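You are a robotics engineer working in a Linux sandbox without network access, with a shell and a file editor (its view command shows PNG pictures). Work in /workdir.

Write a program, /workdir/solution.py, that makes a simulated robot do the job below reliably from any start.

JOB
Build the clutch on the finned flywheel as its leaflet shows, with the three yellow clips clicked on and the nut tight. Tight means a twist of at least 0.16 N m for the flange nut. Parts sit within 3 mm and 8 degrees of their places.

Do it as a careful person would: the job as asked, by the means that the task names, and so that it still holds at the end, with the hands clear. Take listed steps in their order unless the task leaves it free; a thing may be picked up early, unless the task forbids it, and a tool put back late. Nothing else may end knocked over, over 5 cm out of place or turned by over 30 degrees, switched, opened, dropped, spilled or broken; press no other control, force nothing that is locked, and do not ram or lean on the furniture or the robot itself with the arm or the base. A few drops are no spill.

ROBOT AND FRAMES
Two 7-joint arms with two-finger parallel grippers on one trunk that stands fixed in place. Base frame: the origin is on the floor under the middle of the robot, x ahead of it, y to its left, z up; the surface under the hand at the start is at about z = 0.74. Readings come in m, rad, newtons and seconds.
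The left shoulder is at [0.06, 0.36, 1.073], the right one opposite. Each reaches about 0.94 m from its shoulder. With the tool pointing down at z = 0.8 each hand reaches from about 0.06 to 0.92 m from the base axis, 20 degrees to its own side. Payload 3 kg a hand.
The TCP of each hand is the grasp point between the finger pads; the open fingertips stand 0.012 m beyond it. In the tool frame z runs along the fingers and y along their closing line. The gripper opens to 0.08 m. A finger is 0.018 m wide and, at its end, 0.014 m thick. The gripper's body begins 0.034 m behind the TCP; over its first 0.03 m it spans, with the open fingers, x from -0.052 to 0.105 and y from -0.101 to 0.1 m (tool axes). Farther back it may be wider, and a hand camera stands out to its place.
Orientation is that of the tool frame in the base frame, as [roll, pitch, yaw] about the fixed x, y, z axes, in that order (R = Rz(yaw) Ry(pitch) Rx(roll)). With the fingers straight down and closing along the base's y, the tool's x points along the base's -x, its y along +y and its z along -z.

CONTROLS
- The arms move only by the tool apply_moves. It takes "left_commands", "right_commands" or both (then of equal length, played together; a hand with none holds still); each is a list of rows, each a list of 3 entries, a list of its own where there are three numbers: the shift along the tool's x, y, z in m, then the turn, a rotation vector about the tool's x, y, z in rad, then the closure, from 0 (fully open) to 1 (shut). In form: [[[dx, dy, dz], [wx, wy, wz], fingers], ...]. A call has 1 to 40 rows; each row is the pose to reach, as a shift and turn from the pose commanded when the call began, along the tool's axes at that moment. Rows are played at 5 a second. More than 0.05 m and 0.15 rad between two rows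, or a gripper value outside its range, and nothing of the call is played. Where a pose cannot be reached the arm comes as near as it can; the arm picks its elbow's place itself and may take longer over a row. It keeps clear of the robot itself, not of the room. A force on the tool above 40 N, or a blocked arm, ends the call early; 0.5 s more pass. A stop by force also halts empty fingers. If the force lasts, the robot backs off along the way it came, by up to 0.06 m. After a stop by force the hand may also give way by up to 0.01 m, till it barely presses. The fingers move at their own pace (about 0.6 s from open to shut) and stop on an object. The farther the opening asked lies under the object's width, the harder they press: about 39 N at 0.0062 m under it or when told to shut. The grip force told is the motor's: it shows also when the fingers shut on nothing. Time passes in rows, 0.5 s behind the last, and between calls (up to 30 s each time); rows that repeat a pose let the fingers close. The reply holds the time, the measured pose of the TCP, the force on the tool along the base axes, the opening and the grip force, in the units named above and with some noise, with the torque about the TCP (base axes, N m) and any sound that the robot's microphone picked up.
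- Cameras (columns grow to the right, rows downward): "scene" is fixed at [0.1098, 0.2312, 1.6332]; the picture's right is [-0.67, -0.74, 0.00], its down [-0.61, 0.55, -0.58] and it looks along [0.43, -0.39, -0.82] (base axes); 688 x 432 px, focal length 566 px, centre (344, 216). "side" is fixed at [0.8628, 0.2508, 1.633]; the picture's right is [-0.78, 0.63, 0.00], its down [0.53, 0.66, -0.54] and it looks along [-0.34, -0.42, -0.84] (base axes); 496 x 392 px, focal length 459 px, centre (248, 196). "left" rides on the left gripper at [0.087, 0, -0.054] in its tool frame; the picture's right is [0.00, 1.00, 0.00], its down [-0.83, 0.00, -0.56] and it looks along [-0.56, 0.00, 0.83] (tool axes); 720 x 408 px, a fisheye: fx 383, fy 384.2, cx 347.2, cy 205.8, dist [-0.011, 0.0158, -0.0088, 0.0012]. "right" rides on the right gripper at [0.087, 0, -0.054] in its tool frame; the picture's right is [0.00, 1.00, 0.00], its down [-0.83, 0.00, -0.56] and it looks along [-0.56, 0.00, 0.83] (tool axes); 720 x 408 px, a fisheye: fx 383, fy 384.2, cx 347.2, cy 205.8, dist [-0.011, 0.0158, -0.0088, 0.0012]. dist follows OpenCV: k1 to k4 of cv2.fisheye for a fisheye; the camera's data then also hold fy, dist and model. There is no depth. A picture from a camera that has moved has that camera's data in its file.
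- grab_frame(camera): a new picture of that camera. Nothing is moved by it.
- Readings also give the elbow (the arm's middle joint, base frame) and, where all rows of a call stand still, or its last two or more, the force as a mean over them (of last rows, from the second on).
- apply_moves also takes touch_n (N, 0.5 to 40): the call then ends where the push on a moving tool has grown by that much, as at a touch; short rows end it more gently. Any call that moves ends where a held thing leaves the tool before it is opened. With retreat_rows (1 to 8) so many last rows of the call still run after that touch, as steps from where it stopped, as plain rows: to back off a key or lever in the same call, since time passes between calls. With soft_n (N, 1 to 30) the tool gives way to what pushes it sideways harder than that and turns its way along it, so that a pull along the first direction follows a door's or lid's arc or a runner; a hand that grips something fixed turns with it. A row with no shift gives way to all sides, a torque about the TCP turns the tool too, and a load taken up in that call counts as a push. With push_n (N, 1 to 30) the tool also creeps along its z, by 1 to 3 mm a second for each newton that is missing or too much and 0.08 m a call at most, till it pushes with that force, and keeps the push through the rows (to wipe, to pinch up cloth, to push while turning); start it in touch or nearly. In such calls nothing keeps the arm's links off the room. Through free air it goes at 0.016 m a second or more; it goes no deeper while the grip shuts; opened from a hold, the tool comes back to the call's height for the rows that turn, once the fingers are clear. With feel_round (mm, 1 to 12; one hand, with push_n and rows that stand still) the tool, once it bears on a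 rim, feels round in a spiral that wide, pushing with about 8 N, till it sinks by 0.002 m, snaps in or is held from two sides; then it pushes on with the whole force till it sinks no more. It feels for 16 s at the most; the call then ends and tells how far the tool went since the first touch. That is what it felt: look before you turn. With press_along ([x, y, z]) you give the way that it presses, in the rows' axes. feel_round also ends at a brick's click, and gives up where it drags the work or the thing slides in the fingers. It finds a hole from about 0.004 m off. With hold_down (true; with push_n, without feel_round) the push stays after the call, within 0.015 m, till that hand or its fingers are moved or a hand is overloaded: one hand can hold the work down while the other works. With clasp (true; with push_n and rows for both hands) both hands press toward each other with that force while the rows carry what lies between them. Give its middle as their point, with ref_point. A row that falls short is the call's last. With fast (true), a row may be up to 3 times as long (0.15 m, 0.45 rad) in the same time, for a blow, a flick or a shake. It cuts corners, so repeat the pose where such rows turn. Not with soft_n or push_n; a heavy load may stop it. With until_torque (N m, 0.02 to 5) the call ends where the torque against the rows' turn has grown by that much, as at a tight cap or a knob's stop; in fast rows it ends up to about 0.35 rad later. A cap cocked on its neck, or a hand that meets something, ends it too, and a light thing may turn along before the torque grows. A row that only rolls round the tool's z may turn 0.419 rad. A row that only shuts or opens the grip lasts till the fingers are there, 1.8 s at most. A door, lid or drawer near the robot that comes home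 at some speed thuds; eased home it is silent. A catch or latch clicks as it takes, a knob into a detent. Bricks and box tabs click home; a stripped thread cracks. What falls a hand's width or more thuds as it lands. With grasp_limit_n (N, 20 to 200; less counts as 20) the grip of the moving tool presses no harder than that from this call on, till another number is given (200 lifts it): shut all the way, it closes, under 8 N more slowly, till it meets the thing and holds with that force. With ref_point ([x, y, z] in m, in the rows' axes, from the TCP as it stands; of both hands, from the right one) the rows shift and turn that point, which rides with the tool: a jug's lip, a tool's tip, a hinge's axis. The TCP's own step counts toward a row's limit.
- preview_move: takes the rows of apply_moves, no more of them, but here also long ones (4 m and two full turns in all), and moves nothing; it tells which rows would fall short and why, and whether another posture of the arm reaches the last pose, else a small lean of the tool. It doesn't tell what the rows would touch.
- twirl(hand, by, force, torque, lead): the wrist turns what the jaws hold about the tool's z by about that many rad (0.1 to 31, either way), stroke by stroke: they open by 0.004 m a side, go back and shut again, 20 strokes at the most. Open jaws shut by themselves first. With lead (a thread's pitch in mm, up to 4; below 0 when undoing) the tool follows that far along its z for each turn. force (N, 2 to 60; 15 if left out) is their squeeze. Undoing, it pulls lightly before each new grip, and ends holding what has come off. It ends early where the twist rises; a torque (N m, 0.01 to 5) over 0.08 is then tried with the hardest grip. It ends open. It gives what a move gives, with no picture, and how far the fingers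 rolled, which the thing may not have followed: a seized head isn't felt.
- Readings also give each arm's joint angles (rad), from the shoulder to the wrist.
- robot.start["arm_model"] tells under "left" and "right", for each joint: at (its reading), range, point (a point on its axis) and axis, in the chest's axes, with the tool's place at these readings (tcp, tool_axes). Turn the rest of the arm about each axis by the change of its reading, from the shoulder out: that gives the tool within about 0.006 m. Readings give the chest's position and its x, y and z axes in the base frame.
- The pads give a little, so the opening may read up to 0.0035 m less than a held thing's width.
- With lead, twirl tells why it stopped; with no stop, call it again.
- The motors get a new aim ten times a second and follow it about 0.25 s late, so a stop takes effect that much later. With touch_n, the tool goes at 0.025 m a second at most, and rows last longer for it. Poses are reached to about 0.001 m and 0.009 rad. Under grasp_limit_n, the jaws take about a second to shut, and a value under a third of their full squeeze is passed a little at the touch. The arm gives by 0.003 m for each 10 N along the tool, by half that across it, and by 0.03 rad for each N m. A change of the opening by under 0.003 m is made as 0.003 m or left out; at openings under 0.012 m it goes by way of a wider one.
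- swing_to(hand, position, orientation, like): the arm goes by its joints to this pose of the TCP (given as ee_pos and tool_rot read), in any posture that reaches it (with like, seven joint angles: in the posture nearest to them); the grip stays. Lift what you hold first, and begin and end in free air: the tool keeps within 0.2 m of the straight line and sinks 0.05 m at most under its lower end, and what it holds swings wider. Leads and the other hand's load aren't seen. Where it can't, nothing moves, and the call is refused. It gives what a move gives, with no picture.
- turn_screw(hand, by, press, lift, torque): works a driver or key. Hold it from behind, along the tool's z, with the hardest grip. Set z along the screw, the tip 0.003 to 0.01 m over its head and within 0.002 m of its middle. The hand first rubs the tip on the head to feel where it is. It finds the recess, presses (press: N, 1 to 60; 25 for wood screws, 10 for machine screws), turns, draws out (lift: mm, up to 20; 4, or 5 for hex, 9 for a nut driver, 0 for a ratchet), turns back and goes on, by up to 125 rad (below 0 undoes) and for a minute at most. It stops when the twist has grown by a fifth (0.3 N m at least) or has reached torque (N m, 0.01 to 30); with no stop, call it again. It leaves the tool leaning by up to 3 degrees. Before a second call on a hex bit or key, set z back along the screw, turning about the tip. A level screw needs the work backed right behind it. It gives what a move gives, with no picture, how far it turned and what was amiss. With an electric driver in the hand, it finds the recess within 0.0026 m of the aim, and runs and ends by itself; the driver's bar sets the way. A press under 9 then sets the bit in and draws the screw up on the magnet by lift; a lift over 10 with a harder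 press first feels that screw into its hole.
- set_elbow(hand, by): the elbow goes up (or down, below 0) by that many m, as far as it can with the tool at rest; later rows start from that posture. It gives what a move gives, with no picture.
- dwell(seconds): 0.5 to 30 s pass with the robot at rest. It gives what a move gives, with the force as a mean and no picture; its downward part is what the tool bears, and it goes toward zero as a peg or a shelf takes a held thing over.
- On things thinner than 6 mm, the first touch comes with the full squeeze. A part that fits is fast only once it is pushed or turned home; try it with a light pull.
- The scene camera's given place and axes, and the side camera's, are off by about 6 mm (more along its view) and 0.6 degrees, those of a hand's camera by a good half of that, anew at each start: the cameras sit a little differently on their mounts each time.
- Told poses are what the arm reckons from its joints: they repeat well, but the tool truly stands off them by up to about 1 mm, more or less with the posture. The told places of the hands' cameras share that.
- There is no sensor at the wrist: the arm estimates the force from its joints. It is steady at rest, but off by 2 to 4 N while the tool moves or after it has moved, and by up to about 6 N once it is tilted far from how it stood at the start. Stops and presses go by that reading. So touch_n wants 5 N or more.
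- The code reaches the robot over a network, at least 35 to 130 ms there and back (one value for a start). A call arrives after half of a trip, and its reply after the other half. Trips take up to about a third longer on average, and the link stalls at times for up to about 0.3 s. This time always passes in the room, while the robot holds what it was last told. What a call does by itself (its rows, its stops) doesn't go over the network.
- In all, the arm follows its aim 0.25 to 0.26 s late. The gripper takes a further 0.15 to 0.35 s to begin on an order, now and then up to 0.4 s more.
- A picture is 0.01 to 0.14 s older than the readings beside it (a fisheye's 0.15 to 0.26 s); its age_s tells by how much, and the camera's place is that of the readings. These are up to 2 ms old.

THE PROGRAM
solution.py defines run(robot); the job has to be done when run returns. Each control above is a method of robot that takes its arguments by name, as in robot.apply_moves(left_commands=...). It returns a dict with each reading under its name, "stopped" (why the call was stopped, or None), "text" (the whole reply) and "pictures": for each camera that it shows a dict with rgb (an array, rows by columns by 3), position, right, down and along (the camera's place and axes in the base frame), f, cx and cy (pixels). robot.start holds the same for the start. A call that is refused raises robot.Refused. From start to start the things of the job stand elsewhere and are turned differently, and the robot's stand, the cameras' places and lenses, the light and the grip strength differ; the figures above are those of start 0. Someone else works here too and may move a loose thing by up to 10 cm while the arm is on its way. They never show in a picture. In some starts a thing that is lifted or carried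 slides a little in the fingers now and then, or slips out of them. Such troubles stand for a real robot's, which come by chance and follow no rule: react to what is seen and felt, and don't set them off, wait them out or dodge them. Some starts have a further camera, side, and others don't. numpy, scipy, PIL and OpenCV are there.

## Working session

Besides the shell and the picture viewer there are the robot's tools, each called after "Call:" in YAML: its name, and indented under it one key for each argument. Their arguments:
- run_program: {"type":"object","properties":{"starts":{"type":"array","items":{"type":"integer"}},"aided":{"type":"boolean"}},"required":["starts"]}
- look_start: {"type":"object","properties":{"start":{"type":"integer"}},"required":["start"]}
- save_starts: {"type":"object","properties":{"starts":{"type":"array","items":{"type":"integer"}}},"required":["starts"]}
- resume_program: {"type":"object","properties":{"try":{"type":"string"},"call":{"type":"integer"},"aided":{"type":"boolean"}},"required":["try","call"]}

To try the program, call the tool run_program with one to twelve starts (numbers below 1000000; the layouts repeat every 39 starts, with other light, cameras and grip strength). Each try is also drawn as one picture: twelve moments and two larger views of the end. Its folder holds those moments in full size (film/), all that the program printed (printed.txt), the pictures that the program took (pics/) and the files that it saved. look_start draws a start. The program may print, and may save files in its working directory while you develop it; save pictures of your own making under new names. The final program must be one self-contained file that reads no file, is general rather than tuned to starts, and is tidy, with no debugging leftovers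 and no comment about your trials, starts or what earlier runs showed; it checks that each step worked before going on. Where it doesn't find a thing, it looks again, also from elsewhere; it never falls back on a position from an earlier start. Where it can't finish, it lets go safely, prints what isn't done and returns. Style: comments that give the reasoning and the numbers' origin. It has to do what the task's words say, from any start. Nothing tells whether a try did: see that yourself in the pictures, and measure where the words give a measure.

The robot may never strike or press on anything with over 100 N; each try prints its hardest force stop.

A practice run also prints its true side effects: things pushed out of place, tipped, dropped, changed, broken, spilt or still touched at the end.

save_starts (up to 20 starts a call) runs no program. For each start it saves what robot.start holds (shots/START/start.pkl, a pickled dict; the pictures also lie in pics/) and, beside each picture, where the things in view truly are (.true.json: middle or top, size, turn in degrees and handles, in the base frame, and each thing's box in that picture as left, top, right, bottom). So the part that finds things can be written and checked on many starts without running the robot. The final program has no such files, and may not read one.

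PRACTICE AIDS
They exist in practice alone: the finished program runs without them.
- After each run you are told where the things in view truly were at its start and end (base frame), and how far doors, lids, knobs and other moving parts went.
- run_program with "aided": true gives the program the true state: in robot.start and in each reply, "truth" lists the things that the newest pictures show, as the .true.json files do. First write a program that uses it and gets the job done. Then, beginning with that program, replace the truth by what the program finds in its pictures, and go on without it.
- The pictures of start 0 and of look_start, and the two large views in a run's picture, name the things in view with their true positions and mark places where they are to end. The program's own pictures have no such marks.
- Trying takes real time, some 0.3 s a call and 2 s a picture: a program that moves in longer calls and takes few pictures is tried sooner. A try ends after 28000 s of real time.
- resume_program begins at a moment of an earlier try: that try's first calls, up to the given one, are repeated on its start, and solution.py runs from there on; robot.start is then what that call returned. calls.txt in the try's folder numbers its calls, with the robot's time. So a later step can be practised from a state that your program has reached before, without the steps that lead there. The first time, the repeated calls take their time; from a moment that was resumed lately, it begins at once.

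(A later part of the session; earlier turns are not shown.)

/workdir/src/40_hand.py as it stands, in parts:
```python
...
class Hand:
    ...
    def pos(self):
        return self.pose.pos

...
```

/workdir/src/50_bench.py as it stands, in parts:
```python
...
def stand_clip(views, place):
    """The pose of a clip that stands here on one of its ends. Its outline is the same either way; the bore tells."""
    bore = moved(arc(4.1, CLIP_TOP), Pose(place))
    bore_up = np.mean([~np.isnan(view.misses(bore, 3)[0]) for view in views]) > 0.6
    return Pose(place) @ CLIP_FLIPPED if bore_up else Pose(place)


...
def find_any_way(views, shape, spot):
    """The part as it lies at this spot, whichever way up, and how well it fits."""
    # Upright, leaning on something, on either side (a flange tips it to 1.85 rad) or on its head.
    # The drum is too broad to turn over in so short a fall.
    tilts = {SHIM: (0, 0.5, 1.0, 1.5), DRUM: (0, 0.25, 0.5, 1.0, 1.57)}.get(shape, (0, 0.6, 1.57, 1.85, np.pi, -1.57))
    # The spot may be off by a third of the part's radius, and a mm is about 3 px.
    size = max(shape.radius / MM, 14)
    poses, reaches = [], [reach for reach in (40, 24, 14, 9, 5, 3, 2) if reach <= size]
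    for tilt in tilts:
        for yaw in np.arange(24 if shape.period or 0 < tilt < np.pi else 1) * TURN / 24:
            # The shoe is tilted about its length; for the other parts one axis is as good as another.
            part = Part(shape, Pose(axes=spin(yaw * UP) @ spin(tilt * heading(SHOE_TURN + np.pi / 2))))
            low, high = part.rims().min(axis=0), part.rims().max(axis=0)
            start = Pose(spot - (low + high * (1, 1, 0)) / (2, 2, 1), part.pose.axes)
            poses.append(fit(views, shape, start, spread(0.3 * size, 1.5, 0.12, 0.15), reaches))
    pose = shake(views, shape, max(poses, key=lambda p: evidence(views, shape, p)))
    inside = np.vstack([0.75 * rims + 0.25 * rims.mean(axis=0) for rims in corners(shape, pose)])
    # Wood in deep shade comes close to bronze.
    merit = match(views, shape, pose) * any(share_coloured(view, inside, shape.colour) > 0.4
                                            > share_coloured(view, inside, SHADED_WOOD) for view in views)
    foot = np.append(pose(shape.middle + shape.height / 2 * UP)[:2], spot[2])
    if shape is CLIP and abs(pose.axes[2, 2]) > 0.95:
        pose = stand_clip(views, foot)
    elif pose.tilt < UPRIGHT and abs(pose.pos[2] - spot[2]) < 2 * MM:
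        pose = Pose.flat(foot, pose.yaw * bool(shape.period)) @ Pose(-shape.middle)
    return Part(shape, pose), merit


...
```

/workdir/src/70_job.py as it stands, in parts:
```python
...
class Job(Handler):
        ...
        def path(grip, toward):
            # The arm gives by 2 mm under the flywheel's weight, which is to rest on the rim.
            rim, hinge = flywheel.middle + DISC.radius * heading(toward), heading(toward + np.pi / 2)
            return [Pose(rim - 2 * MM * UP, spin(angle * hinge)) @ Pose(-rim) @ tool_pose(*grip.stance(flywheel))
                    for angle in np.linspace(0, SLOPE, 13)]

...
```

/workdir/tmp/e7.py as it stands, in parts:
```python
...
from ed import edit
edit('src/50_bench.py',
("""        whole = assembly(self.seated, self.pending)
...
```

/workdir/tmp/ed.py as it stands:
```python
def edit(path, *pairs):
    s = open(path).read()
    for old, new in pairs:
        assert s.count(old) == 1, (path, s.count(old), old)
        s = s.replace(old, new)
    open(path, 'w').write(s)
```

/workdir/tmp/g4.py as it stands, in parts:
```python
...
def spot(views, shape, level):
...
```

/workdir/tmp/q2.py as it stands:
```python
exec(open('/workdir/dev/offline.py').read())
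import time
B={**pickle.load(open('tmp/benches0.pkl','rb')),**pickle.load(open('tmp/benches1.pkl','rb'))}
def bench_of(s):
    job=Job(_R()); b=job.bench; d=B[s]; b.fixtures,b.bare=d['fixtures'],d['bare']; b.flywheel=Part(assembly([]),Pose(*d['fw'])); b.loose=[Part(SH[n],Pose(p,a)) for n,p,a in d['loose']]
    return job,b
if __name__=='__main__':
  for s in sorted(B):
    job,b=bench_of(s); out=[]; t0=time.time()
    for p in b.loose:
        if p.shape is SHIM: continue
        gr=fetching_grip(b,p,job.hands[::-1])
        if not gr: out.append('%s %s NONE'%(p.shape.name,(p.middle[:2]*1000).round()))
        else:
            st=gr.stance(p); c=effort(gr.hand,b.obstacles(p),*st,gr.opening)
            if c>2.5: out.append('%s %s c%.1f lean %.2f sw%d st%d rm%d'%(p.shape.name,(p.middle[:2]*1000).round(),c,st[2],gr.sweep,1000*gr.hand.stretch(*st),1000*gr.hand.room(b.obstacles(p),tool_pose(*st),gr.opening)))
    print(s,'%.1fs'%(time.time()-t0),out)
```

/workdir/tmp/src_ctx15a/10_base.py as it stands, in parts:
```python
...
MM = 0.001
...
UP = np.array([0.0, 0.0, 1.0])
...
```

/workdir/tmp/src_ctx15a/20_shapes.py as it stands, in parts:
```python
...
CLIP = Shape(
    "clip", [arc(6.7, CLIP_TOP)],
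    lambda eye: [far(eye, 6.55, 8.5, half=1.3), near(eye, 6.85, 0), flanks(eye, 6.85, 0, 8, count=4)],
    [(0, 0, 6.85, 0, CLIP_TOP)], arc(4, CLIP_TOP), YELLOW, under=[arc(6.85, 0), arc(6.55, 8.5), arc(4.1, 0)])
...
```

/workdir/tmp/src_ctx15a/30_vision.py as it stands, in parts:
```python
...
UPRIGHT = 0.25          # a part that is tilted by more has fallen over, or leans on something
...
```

Call:
run_program:
  starts: [182,183,186,188,190,191,192,193]

```text
start 182: the program ran to its end; ended at 2371 s after 1810 calls; force stops 0; side effects: none; picture: runs/067_start182/film.png
truly, at the start (base frame, m): finned flywheel middle [0.739, -0.159, 0.776], turned 7.0 degrees; copper shim middle [0.595, 0.086, 0.756], turned -90.0 degrees; clutch shoe middle [0.613, 0.137, 0.746], turned -88.0 degrees; copper shim middle [0.595, 0.04, 0.756], turned -90.0 degrees; clutch shoe middle [0.71, 0.186, 0.746], turned 117.0 degrees; copper shim middle [0.595, -0.006, 0.756], turned -90.0 degrees; clutch shoe middle [0.481, -0.131, 0.746], turned 133.0 degrees; bronze bush middle [0.658, 0.021, 0.756], turned -163.0 degrees; clutch drum middle [0.701, -0.312, 0.76], turned 92.0 degrees; pivot clip middle [0.629, -0.175, 0.744], turned 42.0 degrees; pivot clip middle [0.627, -0.354, 0.744], turned 79.0 degrees; pivot clip middle [0.641, -0.041, 0.744], turned -21.0 degrees; flange nut middle [0.682, -0.402, 0.747], turned -135.0 degrees; valve cap middle [0.595, 0.281, 0.751], turned -90.0 degrees; valve cap middle [0.595, 0.353, 0.751], turned -90.0 degrees; inlet strainer middle [0.68, 0.32, 0.766], turned -90.0 degrees
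truly, at the end (base frame, m): finned flywheel middle [0.72, -0.089, 0.776], turned 30.0 degrees; copper shim middle [0.707, -0.111, 0.761], turned -29.0 degrees; clutch shoe middle [0.723, -0.111, 0.768], turned -120.0 degrees; copper shim middle [0.707, -0.067, 0.761], turned -149.0 degrees; clutch shoe middle [0.738, -0.075, 0.768], turned 1.0 degrees; copper shim middle [0.746, -0.088, 0.761], turned -90.0 degrees; clutch shoe middle [0.699, -0.08, 0.768], turned 121.0 degrees; bronze bush middle [0.72, -0.088, 0.786], turned -126.0 degrees; clutch drum middle [0.696, -0.092, 0.798], turned 85.0 degrees; pivot clip middle [0.707, -0.111, 0.778], turned 107.0 degrees; pivot clip middle [0.745, -0.088, 0.778], turned -131.0 degrees; pivot clip middle [0.707, -0.066, 0.778], turned -40.0 degrees; flange nut middle [0.682, -0.402, 0.747], turned -135.0 degrees; valve cap middle [0.595, 0.353, 0.751], turned -90.0 degrees; valve cap middle [0.595, 0.425, 0.751], turned -90.0 degrees; valve cap middle [0.595, 0.281, 0.751], turned -90.0 degrees
Setback 1: the flywheel is not where it was.
INJECT shoe rack [585.  88.]
Setback 2: the shoe has left the fingers.
INJECT clip flywheel [ 693. -134.]
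Setback 3: the clip has left the fingers.
Putting it back, as the drum has slid in the fingers.
INJECT drum flywheel [698. -93.]
Setback 4: the drum has left the fingers.
Setback 5: the flywheel is not where it was.
Setback 6: the flywheel is not where it was.
Setback 7: the flywheel is not where it was.
Setback 8: the flywheel is not where it was.
Setback 9: the flywheel is not where it was.
Setback 10: the flywheel is not where it was.
Setback 11: the flywheel is not where it was.
Setback 12: the flywheel is not where it was.
Given up, as the flywheel is not where it was. Not done: 1 x drum, 1 x nut.

start 183: the program ran to its end; ended at 2512 s after 1803 calls; force stops 0; side effects: none; picture: runs/067_start183/film.png
truly, at the start (base frame, m): finned flywheel middle [0.667, -0.178, 0.776], turned 82.0 degrees; copper shim middle [0.695, 0.036, 0.756], turned -90.0 degrees; clutch shoe middle [0.644, -0.346, 0.746], turned 64.0 degrees; copper shim middle [0.695, -0.01, 0.756], turned -90.0 degrees; clutch shoe middle [0.552, -0.059, 0.746], turned -173.0 degrees; copper shim middle [0.695, -0.056, 0.756], turned -90.0 degrees; clutch shoe middle [0.798, 0.057, 0.746], turned -19.0 degrees; bronze bush middle [0.863, -0.142, 0.756], turned 33.0 degrees; clutch drum middle [0.755, -0.422, 0.76], turned 56.0 degrees; pivot clip middle [0.84, -0.189, 0.744], turned -115.0 degrees; pivot clip middle [0.545, -0.246, 0.744], turned -87.0 degrees; pivot clip middle [0.781, -0.203, 0.744], turned -128.0 degrees; flange nut middle [0.629, -0.411, 0.747], turned 179.0 degrees; valve cap middle [0.695, 0.231, 0.751], turned -90.0 degrees; valve cap middle [0.695, 0.303, 0.751], turned -90.0 degrees; inlet strainer middle [0.78, 0.27, 0.766], turned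 -90.0 degrees
truly, at the end (base frame, m): finned flywheel middle [0.666, -0.178, 0.776], turned 83.0 degrees; clutch shoe middle [0.666, -0.155, 0.768], turned 52.0 degrees; copper shim middle [0.64, -0.175, 0.761], turned -97.0 degrees; clutch shoe middle [0.646, -0.189, 0.768], turned 174.0 degrees; copper shim middle [0.681, -0.158, 0.761], turned 105.0 degrees; clutch shoe middle [0.685, -0.188, 0.768], turned -65.0 degrees; bronze bush middle [0.666, -0.178, 0.786], turned 2.0 degrees; clutch drum middle [0.673, -0.206, 0.793], turned 71.0 degrees; pivot clip middle [0.681, -0.157, 0.778], turned 67.0 degrees; pivot clip middle [0.676, -0.201, 0.778], turned -36.0 degrees; pivot clip middle [0.64, -0.175, 0.778], turned -172.0 degrees; flange nut middle [0.629, -0.411, 0.747], turned 179.0 degrees; valve cap middle [0.695, 0.375, 0.751], turned -90.0 degrees; valve cap middle [0.695, 0.303, 0.751], turned -90.0 degrees
INJECT shim flywheel [ 628. -172.]
Setback 1: the shim has left the fingers.
INJECT shim flywheel [ 678. -204.]
Setback 2: the shim has left the fingers.
Setback 3: no hand can get at the shim.
Setback 4: the shim is not where it was.
Setback 5: a shim was not to be seen on the table.
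Setback 6: the shoe has left the fingers.
Setback 7: the shoe has left the fingers.
Setback 8: the shoe is not where it was.
Putting it back, as the clip has slid in the fingers.
Putting it back, as the clip has slid in the fingers.
INJECT drum flywheel [ 670. -193.]
Setback 9: the drum has left the fingers.
Setback 10: the flywheel is not where it was.
Setback 11: the flywheel is not where it was.
Setback 12: the flywheel is not where it was.
Given up, as the flywheel is not where it was. Not done: 1 x drum, 1 x nut.

start 186: the program ran to its end; ended at 2049 s after 1520 calls; force stops 0; side effects: none; picture: runs/067_start186/film.png
truly, at the start (base frame, m): finned flywheel middle [0.681, -0.137, 0.776], turned 102.0 degrees; copper shim middle [0.595, 0.086, 0.756], turned -90.0 degrees; clutch shoe middle [0.675, 0.044, 0.746], turned -85.0 degrees; copper shim middle [0.595, 0.04, 0.756], turned -90.0 degrees; clutch shoe middle [0.645, 0.181, 0.746], turned -31.0 degrees; copper shim middle [0.595, -0.006, 0.756], turned -90.0 degrees; clutch shoe middle [0.583, -0.1, 0.746], turned -90.0 degrees; bronze bush middle [0.604, -0.265, 0.756], turned -148.0 degrees; clutch drum middle [0.541, -0.377, 0.76], turned 147.0 degrees; pivot clip middle [0.592, -0.208, 0.744], turned 85.0 degrees; pivot clip middle [0.565, -0.048, 0.744], turned -20.0 degrees; pivot clip middle [0.526, -0.14, 0.744], turned -80.0 degrees; flange nut middle [0.706, -0.276, 0.747], turned -88.0 degrees; valve cap middle [0.595, 0.281, 0.751], turned -90.0 degrees; inlet strainer middle [0.68, 0.32, 0.766], turned -90.0 degrees; air chamber middle [0.76, 0.32, 0.777], turned -90.0 degrees
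truly, at the end (base frame, m): finned flywheel middle [0.695, -0.135, 0.776], turned 56.0 degrees; copper shim middle [0.718, -0.123, 0.761], turned 152.0 degrees; clutch shoe middle [0.708, -0.154, 0.768], turned -94.0 degrees; copper shim middle [0.694, -0.16, 0.761], turned 177.0 degrees; clutch shoe middle [0.705, -0.115, 0.768], turned 27.0 degrees; copper shim middle [0.674, -0.121, 0.761], turned 11.0 degrees; clutch shoe middle [0.672, -0.137, 0.768], turned 147.0 degrees; bronze bush middle [0.695, -0.135, 0.786], turned 170.0 degrees; clutch drum middle [0.696, -0.135, 0.782], turned 117.0 degrees; pivot clip middle [0.674, -0.121, 0.778], turned -8.0 degrees; pivot clip middle [0.693, -0.16, 0.778], turned -23.0 degrees; pivot clip middle [0.718, -0.124, 0.778], turned -174.0 degrees; flange nut middle [0.695, -0.135, 0.809], turned 95.0 degrees; valve cap middle [0.595, 0.353, 0.751], turned -90.0 degrees; valve cap middle [0.595, 0.425, 0.751], turned -90.0 degrees; valve cap middle [0.595, 0.281, 0.751], turned -90.0 degrees
Putting it back, as the shim has slid in the fingers.
INJECT shoe clip [ 507. -145.]
Setback 1: the shoe has left the fingers.
INJECT clip flywheel [ 690. -103.]
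Setback 2: the clip has left the fingers.
INJECT nut rack [584.  52.]
Setback 3: the nut has left the fingers.
Setback 4: the nut has left the fingers.
Setback 5: the nut is not where it was.
The clutch is built.

start 188: the program ran to its end; ended at 1624 s after 1134 calls; force stops 0; side effects: none; picture: runs/067_start188/film.png
truly, at the start (base frame, m): finned flywheel middle [0.661, -0.128, 0.776], turned -45.0 degrees; copper shim middle [0.595, 0.086, 0.756], turned -90.0 degrees; clutch shoe middle [0.718, 0.067, 0.746], turned -46.0 degrees; copper shim middle [0.595, 0.04, 0.756], turned -90.0 degrees; clutch shoe middle [0.687, 0.202, 0.746], turned -74.0 degrees; copper shim middle [0.595, -0.006, 0.756], turned -90.0 degrees; clutch shoe middle [0.528, -0.03, 0.746], turned 170.0 degrees; bronze bush middle [0.766, -0.258, 0.756], turned -170.0 degrees; clutch drum middle [0.6, -0.378, 0.76], turned -120.0 degrees; pivot clip middle [0.734, -0.001, 0.744], turned -113.0 degrees; pivot clip middle [0.778, -0.216, 0.744], turned 158.0 degrees; pivot clip middle [0.662, -0.28, 0.744], turned 16.0 degrees; flange nut middle [0.79, -0.395, 0.747], turned 63.0 degrees; air chamber middle [0.76, 0.32, 0.777], turned -90.0 degrees; valve cap middle [0.595, 0.281, 0.751], turned -90.0 degrees; inlet strainer middle [0.68, 0.32, 0.766], turned -90.0 degrees
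truly, at the end (base frame, m): finned flywheel middle [0.661, -0.128, 0.776], turned -45.0 degrees; copper shim middle [0.679, -0.11, 0.761], turned -62.0 degrees; clutch shoe middle [0.664, -0.106, 0.768], turned 45.0 degrees; copper shim middle [0.667, -0.153, 0.761], turned -172.0 degrees; clutch shoe middle [0.678, -0.142, 0.768], turned -75.0 degrees; copper shim middle [0.636, -0.121, 0.761], turned -106.0 degrees; clutch shoe middle [0.64, -0.136, 0.768], turned 165.0 degrees; bronze bush middle [0.766, -0.258, 0.756], turned -170.0 degrees; clutch drum middle [0.6, -0.378, 0.76], turned -120.0 degrees; pivot clip middle [0.636, -0.121, 0.778], turned -143.0 degrees; pivot clip middle [0.589, 0.012, 0.75], turned 176.0 degrees; pivot clip middle [0.667, -0.153, 0.778], turned 16.0 degrees; flange nut middle [0.79, -0.395, 0.747], turned 63.0 degrees; valve cap middle [0.595, 0.353, 0.751], turned -90.0 degrees; valve cap middle [0.595, 0.425, 0.751], turned -90.0 degrees; valve cap middle [0.595, 0.281, 0.751], turned -90.0 degrees
INJECT shim rack [613. -14.]
Setback 1: the shim has left the fingers.
Setback 2: the shoe has left the fingers.
INJECT shoe rack [584. -26.]
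Setback 3: the shoe has left the fingers.
INJECT clip rack [590.   6.]
Setback 4: the clip has left the fingers.
Setback 5: no hand can get at the clip.
Setback 6: no hand can get at the clip.
Setback 7: no hand can get at the clip.
Setback 8: no hand can get at the clip.
Setback 9: no hand can get at the clip.
Setback 10: no hand can get at the clip.
Setback 11: no hand can get at the clip.
Setback 12: no hand can get at the clip.
Given up, as no hand can get at the clip. Not done: 1 x clip, 1 x bush, 1 x drum, 1 x nut.

start 190: the program ran to its end; ended at 1899 s after 1486 calls; force stops 1, the hardest at 45 N; side effects: none; picture: runs/067_start190/film.png
truly, at the start (base frame, m): finned flywheel middle [0.491, -0.025, 0.776], turned 21.0 degrees; copper shim middle [0.595, 0.086, 0.756], turned -90.0 degrees; clutch shoe middle [0.702, 0.093, 0.746], turned -161.0 degrees; copper shim middle [0.595, 0.04, 0.756], turned -90.0 degrees; clutch shoe middle [0.817, 0.169, 0.746], turned -62.0 degrees; copper shim middle [0.595, -0.006, 0.756], turned -90.0 degrees; clutch shoe middle [0.443, 0.08, 0.746], turned -99.0 degrees; bronze bush middle [0.714, 0.023, 0.756], turned -155.0 degrees; clutch drum middle [0.537, -0.266, 0.76], turned 145.0 degrees; pivot clip middle [0.643, -0.307, 0.744], turned 124.0 degrees; pivot clip middle [0.658, -0.146, 0.744], turned -16.0 degrees; pivot clip middle [0.777, -0.056, 0.744], turned 50.0 degrees; flange nut middle [0.729, -0.208, 0.747], turned -153.0 degrees; valve cap middle [0.595, 0.281, 0.751], turned -90.0 degrees; inlet strainer middle [0.68, 0.32, 0.766], turned -90.0 degrees; air chamber middle [0.76, 0.32, 0.777], turned -90.0 degrees
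truly, at the end (base frame, m): finned flywheel middle [0.491, -0.024, 0.776], turned 21.0 degrees; copper shim middle [0.481, -0.001, 0.761], turned -141.0 degrees; clutch shoe middle [0.511, -0.013, 0.768], turned -9.0 degrees; copper shim middle [0.475, -0.045, 0.761], turned -39.0 degrees; clutch shoe middle [0.471, -0.013, 0.768], turned 112.0 degrees; copper shim middle [0.516, -0.028, 0.761], turned -99.0 degrees; clutch shoe middle [0.491, -0.047, 0.768], turned -127.0 degrees; bronze bush middle [0.491, -0.024, 0.786], turned -148.0 degrees; clutch drum middle [0.498, -0.069, 0.784], turned 156.0 degrees; pivot clip middle [0.475, -0.044, 0.778], turned -16.0 degrees; pivot clip middle [0.482, -0.001, 0.778], turned 3.0 degrees; flange nut middle [0.729, -0.208, 0.747], turned -153.0 degrees; valve cap middle [0.595, 0.353, 0.751], turned -90.0 degrees; valve cap middle [0.595, 0.425, 0.751], turned -90.0 degrees; valve cap middle [0.595, 0.281, 0.751], turned -90.0 degrees; inlet strainer middle [0.68, 0.32, 0.766], turned -90.0 degrees
Setback 1: the shoe has left the fingers.
INJECT shoe rack [572.  26.]
Setback 2: the shoe has left the fingers.
Setback 3: the right hand did not get where it was sent.
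Setback 4: the jaws closed to 0.0 mm on the shoe.
INJECT shoe rack [594.  96.]
Setback 5: the shoe has left the fingers.
Setback 6: the shoe has left the fingers.
INJECT drum flywheel [499. -64.]
Setback 7: the drum has left the fingers.
Setback 8: the flywheel is not where it was.
Setback 9: the flywheel is not where it was.
Setback 10: the flywheel is not where it was.
Setback 11: the flywheel is not where it was.
Setback 12: the flywheel is not where it was.
Given up, as the flywheel is not where it was. Not done: 1 x drum, 1 x nut.

start 191: the program ran to its end; ended at 1282 s after 959 calls; force stops 1, the hardest at 50 N; side effects: none; picture: runs/067_start191/film.png
truly, at the start (base frame, m): finned flywheel middle [0.64, -0.267, 0.776], turned 51.0 degrees; copper shim middle [0.745, 0.036, 0.756], turned -90.0 degrees; clutch shoe middle [0.783, -0.137, 0.746], turned -146.0 degrees; copper shim middle [0.745, -0.01, 0.756], turned -90.0 degrees; clutch shoe middle [0.663, -0.106, 0.746], turned -151.0 degrees; copper shim middle [0.745, -0.056, 0.756], turned -90.0 degrees; clutch shoe middle [0.677, -0.028, 0.746], turned 131.0 degrees; bronze bush middle [0.87, -0.192, 0.756], turned 16.0 degrees; clutch drum middle [0.847, -0.496, 0.76], turned -104.0 degrees; pivot clip middle [0.773, -0.363, 0.744], turned -7.0 degrees; pivot clip middle [0.807, -0.196, 0.744], turned -123.0 degrees; pivot clip middle [0.814, -0.296, 0.744], turned -58.0 degrees; flange nut middle [0.891, -0.113, 0.747], turned -147.0 degrees; valve cap middle [0.745, 0.231, 0.751], turned -90.0 degrees; valve cap middle [0.745, 0.303, 0.751], turned -90.0 degrees
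truly, at the end (base frame, m): finned flywheel middle [0.639, -0.267, 0.776], turned 52.0 degrees; copper shim middle [0.636, -0.293, 0.761], turned -32.0 degrees; clutch shoe middle [0.616, -0.266, 0.768], turned 141.0 degrees; copper shim middle [0.663, -0.257, 0.761], turned -69.0 degrees; clutch shoe middle [0.65, -0.287, 0.768], turned -99.0 degrees; copper shim middle [0.619, -0.251, 0.761], turned -130.0 degrees; clutch shoe middle [0.651, -0.248, 0.768], turned 22.0 degrees; bronze bush middle [0.87, -0.192, 0.756], turned 16.0 degrees; clutch drum middle [0.847, -0.496, 0.76], turned -104.0 degrees; pivot clip middle [0.635, -0.292, 0.778], turned -54.0 degrees; pivot clip middle [0.619, -0.251, 0.778], turned -132.0 degrees; pivot clip middle [0.743, -0.059, 0.759], turned -59.0 degrees; flange nut middle [0.891, -0.113, 0.747], turned -147.0 degrees
Setback 1: the jaws closed to 0.0 mm on the clip.
INJECT clip rack [743. -61.]
Setback 2: the clip has left the fingers.
Setback 3: no hand can get at the clip.
Setback 4: no hand can get at the clip.
Setback 5: no hand can get at the clip.
Setback 6: no hand can get at the clip.
Setback 7: no hand can get at the clip.
Setback 8: no hand can get at the clip.
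Setback 9: no hand can get at the clip.
Setback 10: no hand can get at the clip.
Setback 11: no hand can get at the clip.
Setback 12: no hand can get at the clip.
Given up, as no hand can get at the clip. Not done: 1 x clip, 1 x bush, 1 x drum, 1 x nut.

start 192: the program ran to its end; ended at 1442 s after 1045 calls; force stops 0; side effects: none; picture: runs/067_start192/film.png
truly, at the start (base frame, m): finned flywheel middle [0.634, -0.139, 0.776], turned -54.0 degrees; copper shim middle [0.693, 0.063, 0.747], turned -95.0 degrees; clutch shoe middle [0.793, -0.024, 0.746], turned -133.0 degrees; copper shim middle [0.695, 0.04, 0.756], turned -90.0 degrees; clutch shoe middle [0.713, 0.151, 0.746], turned 35.0 degrees; copper shim middle [0.695, -0.006, 0.756], turned -90.0 degrees; clutch shoe middle [0.626, -0.009, 0.746], turned 114.0 degrees; bronze bush middle [0.797, -0.193, 0.756], turned -63.0 degrees; clutch drum middle [0.731, -0.307, 0.76], turned 105.0 degrees; pivot clip middle [0.878, -0.266, 0.744], turned 117.0 degrees; pivot clip middle [0.526, -0.186, 0.744], turned -12.0 degrees; pivot clip middle [0.761, -0.407, 0.744], turned -85.0 degrees; flange nut middle [0.846, -0.339, 0.747], turned 172.0 degrees; valve cap middle [0.695, 0.281, 0.751], turned -90.0 degrees; valve cap middle [0.695, 0.353, 0.751], turned -90.0 degrees; inlet strainer middle [0.78, 0.32, 0.766], turned -90.0 degrees
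truly, at the end (base frame, m): finned flywheel middle [0.634, -0.14, 0.776], turned -54.0 degrees; copper shim middle [0.637, -0.165, 0.761], turned -108.0 degrees; clutch shoe middle [0.612, -0.145, 0.768], turned 157.0 degrees; copper shim middle [0.654, -0.125, 0.761], turned -55.0 degrees; clutch shoe middle [0.649, -0.156, 0.768], turned -84.0 degrees; copper shim middle [0.61, -0.129, 0.761], turned -136.0 degrees; clutch shoe middle [0.64, -0.118, 0.768], turned 35.0 degrees; bronze bush middle [0.797, -0.193, 0.756], turned -63.0 degrees; clutch drum middle [0.731, -0.307, 0.76], turned 105.0 degrees; pivot clip middle [0.878, -0.266, 0.744], turned 117.0 degrees; pivot clip middle [0.61, -0.13, 0.778], turned -47.0 degrees; pivot clip middle [0.693, 0.007, 0.751], turned 97.0 degrees; flange nut middle [0.846, -0.339, 0.747], turned 172.0 degrees; valve cap middle [0.695, 0.353, 0.751], turned -90.0 degrees; valve cap middle [0.695, 0.425, 0.751], turned -90.0 degrees; valve cap middle [0.695, 0.281, 0.751], turned -90.0 degrees
INJECT shim flywheel [ 588. -119.]
Setback 1: the shim has left the fingers.
INJECT shoe rack [692.  -3.]
Setback 2: the shoe has left the fingers.
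Putting it back, as the shoe has slid in the fingers.
INJECT clip rack [690.  29.]
Setback 3: the clip has left the fingers.
Setback 4: no hand can get at the clip.
Setback 5: no hand can get at the clip.
Setback 6: no hand can get at the clip.
Setback 7: no hand can get at the clip.
Setback 8: no hand can get at the clip.
Setback 9: no hand can get at the clip.
Setback 10: no hand can get at the clip.
Setback 11: no hand can get at the clip.
Setback 12: no hand can get at the clip.
Given up, as no hand can get at the clip. Not done: 2 x clip, 1 x bush, 1 x drum, 1 x nut.

start 193: the program ran to its end; ended at 2816 s after 2046 calls; force stops 0; side effects: none; picture: runs/067_start193/film.png
truly, at the start (base frame, m): finned flywheel middle [0.425, -0.024, 0.776], turned -128.0 degrees; copper shim middle [0.595, 0.086, 0.756], turned -90.0 degrees; clutch shoe middle [0.725, -0.154, 0.746], turned -137.0 degrees; copper shim middle [0.595, 0.04, 0.756], turned -90.0 degrees; clutch shoe middle [0.649, -0.123, 0.746], turned 168.0 degrees; copper shim middle [0.595, -0.006, 0.756], turned -90.0 degrees; clutch shoe middle [0.767, 0.095, 0.746], turned -3.0 degrees; bronze bush middle [0.665, -0.366, 0.756], turned 166.0 degrees; clutch drum middle [0.688, -0.262, 0.76], turned 37.0 degrees; pivot clip middle [0.676, 0.026, 0.744], turned 126.0 degrees; pivot clip middle [0.772, -0.347, 0.744], turned -148.0 degrees; pivot clip middle [0.689, -0.064, 0.744], turned 26.0 degrees; flange nut middle [0.544, -0.14, 0.747], turned -178.0 degrees; valve cap middle [0.595, 0.281, 0.751], turned -90.0 degrees; valve cap middle [0.595, 0.353, 0.751], turned -90.0 degrees; inlet strainer middle [0.68, 0.32, 0.766], turned -90.0 degrees
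truly, at the end (base frame, m): finned flywheel middle [0.423, -0.026, 0.776], turned -128.0 degrees; copper shim middle [0.426, 0.0, 0.761], turned -44.0 degrees; clutch shoe middle [0.399, -0.232, 0.752], turned -93.0 degrees; copper shim middle [0.399, -0.036, 0.761], turned -68.0 degrees; clutch shoe middle [0.411, -0.045, 0.768], turned -157.0 degrees; copper shim middle [0.443, -0.042, 0.761], turned 119.0 degrees; clutch shoe middle [0.767, 0.095, 0.746], turned -3.0 degrees; bronze bush middle [0.665, -0.366, 0.756], turned 166.0 degrees; clutch drum middle [0.688, -0.262, 0.76], turned 37.0 degrees; pivot clip middle [0.676, 0.026, 0.744], turned 126.0 degrees; pivot clip middle [0.772, -0.347, 0.744], turned -148.0 degrees; pivot clip middle [0.689, -0.064, 0.744], turned 26.0 degrees; flange nut middle [0.544, -0.14, 0.747], turned -178.0 degrees; valve cap middle [0.595, 0.353, 0.751], turned -90.0 degrees; valve cap middle [0.595, 0.425, 0.751], turned -90.0 degrees; valve cap middle [0.595, 0.281, 0.751], turned -90.0 degrees
Putting it back, as the shim is on edge between the fingers.
INJECT shoe flywheel [489. -23.]
Setback 1: the shoe has left the fingers.
Setback 2: the shoe is not where it was.
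Setback 3: a shoe was not to be seen on the table.
Setback 4: a shoe was not to be seen on the table.
Setback 5: a shoe was not to be seen on the table.
Setback 6: a shoe was not to be seen on the table.
Setback 7: a shoe was not to be seen on the table.
Setback 8: a shoe was not to be seen on the table.
Setback 9: a shoe was not to be seen on the table.
Setback 10: moving parts about does not help.
Setback 11: a shoe was not to be seen on the table.
Setback 12: a shoe was not to be seen on the table.
Given up, as a shoe was not to be seen on the table. Not done: 2 x shoe, 3 x clip, 1 x bush, 1 x drum, 1 x nut.
```

```bash
cd /workdir && for r in 188 191 192; do grep -v "route ->\|look ->\| \. [lr] " runs/067_start$r/log.txt | tail -14 | grep -v "locate\|prepare" | cut -c1-200; echo; done; cat tmp/q6.py; cat dev/resume.py
```

```text
1118  1572   survey -> fw [ 660.6 -126.7   -0.3] y46.0 t0.00; drum [ 599. -378.]; bush [ 765. -258.]; nut [ 789. -395.]; clip [589.   8.]
1118  1572   look_at_shims -> [595.4  40.3  -0.1] y89.9 t0.00
1118  1572   find_fallen spots [[588.0, 16.0], [815.0, -225.0], [820.0, -230.0], [1010.0, 101.0], [999.0, 156.0], [1022.0, -384.0], [1010.0, -409.0], [1012.0, 176.0], [1022.0, -415.0], [1032.0, -413.0
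1122  1590  mount ======== clip
1122  1590   examine clip [589.1   7.7  -0.3] y0.0 t0.00 no grip
1122  1590    study ['clip'] [589.1   7.7]
1133  1609       any_way clip [588.9  11.4] [589.   12.1  -0.3] y0.0 t0.00 merit 0.89 m0.31
1133  1609    study -> clip [589.   12.1  -0.3] y0.0 t0.00 ax [0. 0. 1.] 
1133  1609   fetch clip
1133  1609  PRINT Setback 12: no hand can get at the clip.
1133  1609  PRINT Given up, as no hand can get at the clip. Not done: 1 x clip, 1 x bush, 1 x drum, 1 x nut.

 944  1246   survey -> fw [ 638.9 -267.     0.2] y22.0 t0.00; drum [ 846. -496.]; bush [ 870. -192.]; nut [ 891. -113.]; clip [747. -57.]
 944  1246   look_at_shims -> [745.4  -9.9  -0. ] y90.2 t0.00
 944  1246   find_fallen spots [[741.0, -60.0], [910.0, 248.0], [919.0, 260.0], [812.0, 355.0], [908.0, -569.0], [964.0, -559.0], [974.0, 313.0], [983.0, 311.0], [975.0, -562.0], [989.0, 318.0], [988.
 948  1260  mount ======== clip
 948  1260   examine clip [746.7 -57.1   0.2] y-0.0 t0.00 no grip
 948  1260    study ['clip'] [746.7 -57.1]
 958  1274       any_way clip [744.  -59.7] [742.9 -59.4   8.9] y0.0 t3.14 merit 0.98 m0.32
 958  1274    study -> clip [742.9 -59.4   8.9] y0.0 t3.14 ax [ 0. -0. -1.] 
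 958  1274   fetch clip
 958  1274  PRINT Setback 12: no hand can get at the clip.
 958  1274  PRINT Given up, as no hand can get at the clip. Not done: 1 x clip, 1 x bush, 1 x drum, 1 x nut.

1029  1397   look_at_shims -> [693.8  39.6  -0.1] y90.2 t0.00
1029  1397   find_fallen spots [[690.0, 10.0], [905.0, -319.0], [791.0, 318.0], [883.0, 314.0], [913.0, 355.0], [940.0, 352.0], [923.0, 371.0], [962.0, 362.0], [1066.0, 350.0], [1101.0, 341.0], [1075.
1033  1413  mount ======== clip
1033  1413   examine clip [696.5   3.6  -0. ] y0.0 t0.00 no grip
1033  1413    study ['clip'] [696.5   3.6]
1044  1432       any_way clip [693.7   8. ] [693.3   7.2   8.7] y0.0 t3.14 merit 0.85 m0.42
1044  1432       any_way clip [696.5   3.6] [693.3   7.3   8.7] y0.0 t3.14 merit 0.86 m0.42
1044  1432    study -> clip [693.3   7.3   8.7] y0.0 t3.14 ax [ 0. -0. -1.] 
1044  1432   fetch clip
1044  1432  PRINT Setback 12: no hand can get at the clip.
1044  1432  PRINT Given up, as no hand can get at the clip. Not done: 2 x clip, 1 x bush, 1 x drum, 1 x nut.

import sys
__name__='x'
exec(open('/workdir/tmp/q2.py').read())
rng=np.random.default_rng(int(sys.argv[1]))
def cloud(shape):
    P=[]
    for x,y,r,lo,hi in shape.solids:
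        for a in np.arange(24)*TURN/24:
            for z in np.linspace(lo,hi,6): P.append((x+r*np.cos(a),y+r*np.sin(a),z))
            for k in (0.3,0.55,0.8):
                for z in (lo,hi): P.append((x+k*r*np.cos(a),y+k*r*np.sin(a),z))
    return np.array(P)
def hrack(p):
    x,y=p[:,0]/MM,p[:,1]/MM; on=(abs(x)<60)&(abs(y)<13)
    return on*(6+9*(np.min([abs(x-r) for r in RIBS],axis=0)<5))*MM
def rest(shape,xy,tilt):
    c=shape.middle+shape.height*0.42*UP; P=cloud(shape)-c; R=spin(rng.uniform(0,TURN)*UP)@spin(tilt*heading(SHOE_TURN+np.pi/2))
    def H(R): Q=P@R.T+(*xy,0); return (hrack(Q)-Q[:,2]).max()
    h=H(R)
    for i in range(600):
        R2=spin(rng.normal(size=3)*(1,1,0)*0.08*rng.random())@R; h2=H(R2)
        if h2<h: R,h=R2,h2
    return Pose(np.array((*xy,h))-R@c,R)
import collections; tally=collections.Counter()
for n in range(int(sys.argv[2])):
    job,b=bench_of(0); job.worker=job.hands[1]; b.flywheel.pose=Pose((0.5,-0.35,b.level))
    shape,tilt=[(CLIP,0),(CLIP,1.57),(BUSH,0),(BUSH,1.57),(NUT,0),(NUT,1.57),(SHOE,0),(SHOE,0),(DRUM,0),(SHIM,0)][n%10]
    b.rack=Part(RACK,Pose.flat((0.6,0.0,b.level),np.pi/2))
    r=shape.radius+2*MM
    xy=rng.uniform(-1,1,2)*(0.06+r,0.013+r)
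    loc=rest(shape,xy,tilt); p=Part(shape,b.rack.pose@loc); b.loose=[p]
    if p.pose.tilt<0.03: p.pose=Pose.flat(p.pose.pos,p.pose.yaw)
    g=fetching_grip(b,p,job.hands[::-1]); tally[shape.name,tilt,bool(g)]+=1
    if not g and len(sys.argv)>3: print(shape.name,(xy/MM).round(),'z%.0f t%.2f'%(loc(shape.middle+shape.height/2*UP)[2]/MM,loc.tilt),loc.axes[:,2].round(1))
for k in sorted(set(k[:2] for k in tally)): print(k,tally[(*k,True)],'/',tally[(*k,True)]+tally[(*k,False)],end='; ')


# ---- restoring the job's state in a resumed try (set RUN, CALL before) ----
import pickle, glob, os
class _Start:
    def __init__(s, r, start): s.r = r; s.start = start
    def __getattr__(s, k): return getattr(s.r, k)
def restore(robot, run, call):
    SH = {s.name: s for s in (FLYWHEEL, SHIM, SHOE, CLIP, BUSH, DRUM, NUT, RACK)}; P = lambda p: Pose(p[0], np.array(p[1]))
    job = Job(_Start(robot, pickle.load(open('/workdir/shots/0/start.pkl', 'rb'))))
    rows = [json.loads(l) for l in open('/workdir/runs/%s/views.jsonl' % run)]
    before = [d for d in rows if d['call'] <= call]; d = next((d for d in rows if d['call'] > call), rows[-1])
    rep = robot.dwell(seconds=0.5); b = job.bench
    for h in job.hands:
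        h.read(rep); h.take_attitude(); h.closure = float(np.clip(1 - h.opening / WIDE, 0, 1))
        m = [e for e in before + [d] if e['side'] == h.side][-1]; h.mount, h.told_mount = P(m['mount']), P(m['told'])
        w = [e['wood'] for e in rows if e['side'] == h.side and e['wood']]; h.wood = complex(*w[0]) if w else None
    b.level = d['level']; b.seated = [(SH[s], P(p)) for s, p in d['seated']]; b.flywheel = Part(assembly(b.seated), P(d['fw']))
    b.loose = [Part(SH[s], P(p)) for s, p in d['loose']]; b.rack = d['rack'] and Part(RACK, P(d['rack']))
    f = '/workdir/runs/%s/map.npz' % run
    if os.path.exists(f): z = np.load(f); b.fixtures, b.bare = z['fixtures'], z['bare']
    job.worker = job.hands[d['side'] == 'right']; job.calibrated = [job.worker]
    return job
```

```bash
cd /workdir && python3 - <<'E'
import sys; sys.path.insert(0,'tmp')
from ed import edit
edit('src/50_bench.py',
('''    foot = np.append(pose(shape.middle + shape.height / 2 * UP)[:2], spot[2])
    if shape is CLIP and abs(pose.axes[2, 2]) > 0.95:
        pose = stand_clip(views, foot)
    elif pose.tilt < UPRIGHT and abs(pose.pos[2] - spot[2]) < 2 * MM:
''','''    # A part that stands within 2 mm of the table's height stands squarely on it.
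    foot = pose(shape.middle + shape.height / 2 * UP) - shape.height / 2 * UP
    if standing := abs(foot[2] - spot[2]) < 2 * MM:
        foot[2] = spot[2]
    if shape is CLIP and abs(pose.axes[2, 2]) > 0.95:
        pose = stand_clip(views, foot)
    elif pose.tilt < UPRIGHT and standing:
'''))
E
for r in 182 183 190; do grep -v "route ->\| \. [lr] " runs/067_start$r/log.txt | tail -9 | cut -c1-200; echo; done;  for r in 182 183 190; do grep "look ->" runs/067_start$r/log.txt | tail -1 | awk -v r=$r '{printf "067_start%s:%s ", r, $6}'; done > tmp/l.txt; python3 tmp/z.py 130 2 3 $(cat tmp/l.txt)
```

```text
1804  2355     look -> pic 490 yaw -0.27 lean 0.30
1804  2355       any_way drum [920. 100.] [898.9 104.7  33.8] y-95.3 t1.21 merit 0.66 m0.66
1804  2355    study -> drum [898.9 104.7  33.8] y-95.3 t1.21 ax [ 0.02 -0.94  0.35] 
1809  2367   look -> pic 491 yaw 0.47 lean -0.00
1809  2367    locate -> False drum [720.3 -90.2  22.6] y-90.0 t0.00 m0.30 
1809  2367   locate_by_drum -> None
1809  2367   locate -> False flywheel [720.3 -90.2   0.6] y-120.0 t0.00 m0.16 
1809  2367  PRINT Setback 12: the flywheel is not where it was.
1809  2367  PRINT Given up, as the flywheel is not where it was. Not done: 1 x drum, 1 x nut.

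1799  2505    look -> pic 477 yaw 0.37 lean 0.00
1799  2505    measure_flywheel -> [ 666.1 -178.7   -0. ] y6.0 t0.00 m0.48
1799  2505   find_on_seat -> drum None m0.19 None
1802  2508    look -> pic 478 yaw 1.08 lean -0.00
1802  2508      locate -> False drum [ 665.9 -178.2   22. ] y36.0 t0.00 m0.28 
1802  2508     locate_by_drum -> None
1802  2508     locate -> False flywheel [ 665.9 -178.2   -0. ] y6.0 t0.00 m0.36 
1802  2508  PRINT Setback 12: the flywheel is not where it was.
1802  2508  PRINT Given up, as the flywheel is not where it was. Not done: 1 x drum, 1 x nut.

1481  1883       any_way drum [500.1 -83.4] [495.5 -54.1  31.6] y-106.1 t0.90 merit 0.86 m0.86
1481  1883       any_way drum [508. -80.] [495.5 -54.1  31.5] y-163.0 t0.90 merit 0.86 m0.86
1481  1883    study -> drum [495.5 -54.1  31.6] y-106.1 t0.90 ax [ 0.11 -0.77  0.62] 
1485  1896   look -> pic 393 yaw 0.74 lean -0.00
1485  1896    locate -> False drum [491.1 -24.9  21.9] y-62.0 t0.00 m0.30 
1485  1896   locate_by_drum -> None
1485  1896   locate -> False flywheel [491.1 -24.9  -0.1] y-92.0 t0.00 m0.34 
1485  1896  PRINT Setback 12: the flywheel is not where it was.
1485  1896  PRINT Given up, as the flywheel is not where it was. Not done: 1 x drum, 1 x nut.
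```

View /workdir/tmp/v.png

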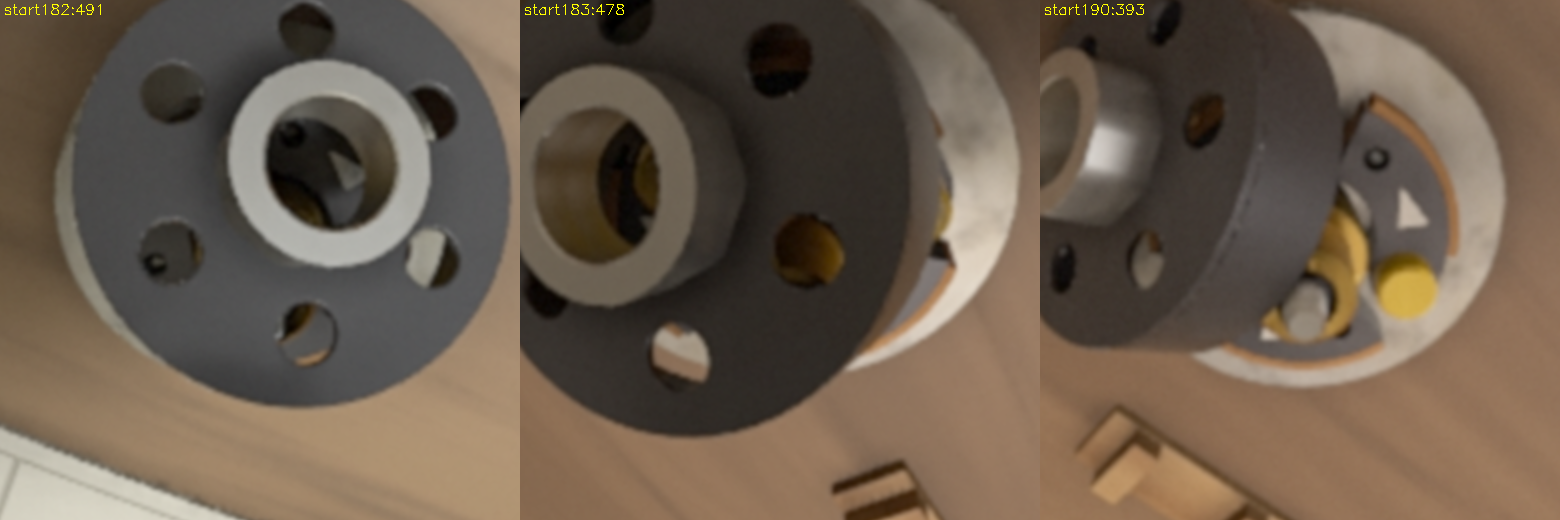

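```bash
cd /workdir && grep -v "route ->\|look ->\| \. [lr] " runs/067_start193/log.txt | grep "INJECT\|PRINT\|tip_fl\|study -> [a-z]\|fetch\|find_fallen\|any_way shoe .[34].... *-2" | cut -c1-170 | head -24; awk '/find_fallen/{n++} n==6' runs/067_start193/log.txt | grep "study\|look\|any_way" | head -9 | cut -c1-150
```

```text
  46    60   find_fallen spots [[596.0, 281.0], [688.0, 326.0], [597.0, 353.0], [672.0, 403.0], [662.0, 404.0], [674.0, 411.0], [591.0, 413.0]]
  76   105   PRINT Putting it back, as the shim is on edge between the fingers.
 239   284   PRINT INJECT shoe flywheel [489. -23.]
 242   288  PRINT Setback 1: the shoe has left the fingers.
 354   416   find_fallen spots [[525.0, -14.0], [815.0, -75.0], [911.0, 95.0], [951.0, 97.0], [1001.0, 104.0], [986.0, -400.0], [892.0, -525.0], [910.0, -525.0], [908.0, 
 364   446    study -> shoe [541.6   2.5  11.3] y-96.6 t3.13 ax [ 0.01 -0.   -1.  ] 
 384   480    study -> shoe [541.6   2.7  11.3] y-96.5 t3.13 ax [ 0.01  0.   -1.  ] 
 384   480   fetch shoe
 418   543    study -> shoe [ 360.5 -228.8   11.1] y32.8 t3.14 ax [-0.01  0.   -1.  ] 
 418   543   fetch shoe
 452   605  PRINT Setback 2: the shoe is not where it was.
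 562   734   find_fallen spots [[815.0, -72.0], [401.0, -234.0], [391.0, -232.0], [911.0, 95.0], [952.0, 97.0], [1001.0, 104.0], [745.0, 326.0], [895.0, -525.0], [910.0, 
 600   811   tip_flywheel 
 616   837  PRINT Setback 3: a shoe was not to be seen on the table.
 726   962   find_fallen spots [[815.0, -74.0], [401.0, -234.0], [392.0, -233.0], [911.0, 95.0], [952.0, 98.0], [986.0, 98.0], [1001.0, 103.0], [1029.0, -416.0], [908.0, 
 741   995   tip_flywheel 
 756  1019  PRINT Setback 4: a shoe was not to be seen on the table.
 866  1143   find_fallen spots [[815.0, -151.0], [815.0, -70.0], [815.0, -14.0], [815.0, 26.0], [815.0, 65.0], [401.0, -233.0], [391.0, -232.0], [911.0, 95.0], [950.0, 97
 925  1269   tip_flywheel 
 940  1294  PRINT Setback 5: a shoe was not to be seen on the table.
1050  1418   find_fallen spots [[815.0, -116.0], [815.0, 30.0], [401.0, -234.0], [392.0, -232.0], [911.0, 95.0], [952.0, 97.0], [1001.0, 104.0], [1012.0, 109.0], [1029.0,
1098  1517   tip_flywheel 
1115  1542  PRINT Setback 6: a shoe was not to be seen on the table.
1225  1667   find_fallen spots [[815.0, -74.0], [400.0, -234.0], [391.0, -231.0], [911.0, 95.0], [952.0, 97.0], [1001.0, 104.0], [1010.0, 199.0], [1010.0, 212.0], [936.0,
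1050  1418    study ['shoe'] [ 815.  -116.3]
1054  1440     look -> pic 285 yaw -1.05 lean 0.30
1057  1444     look -> pic 286 yaw 0.26 lean 0.30
1060  1449     look -> pic 287 yaw 2.62 lean -0.30
1060  1449       any_way shoe [ 815.  -116.3] [ 808.1 -112.2   41. ] y56.6 t2.23 merit 0.45 m0.45
1060  1449    study -> None
1060  1449    study ['shoe'] [1012.5  108.8]
1060  1449    study -> None
1060  1449    study ['shoe'] [ 391.7 -231.7]
```

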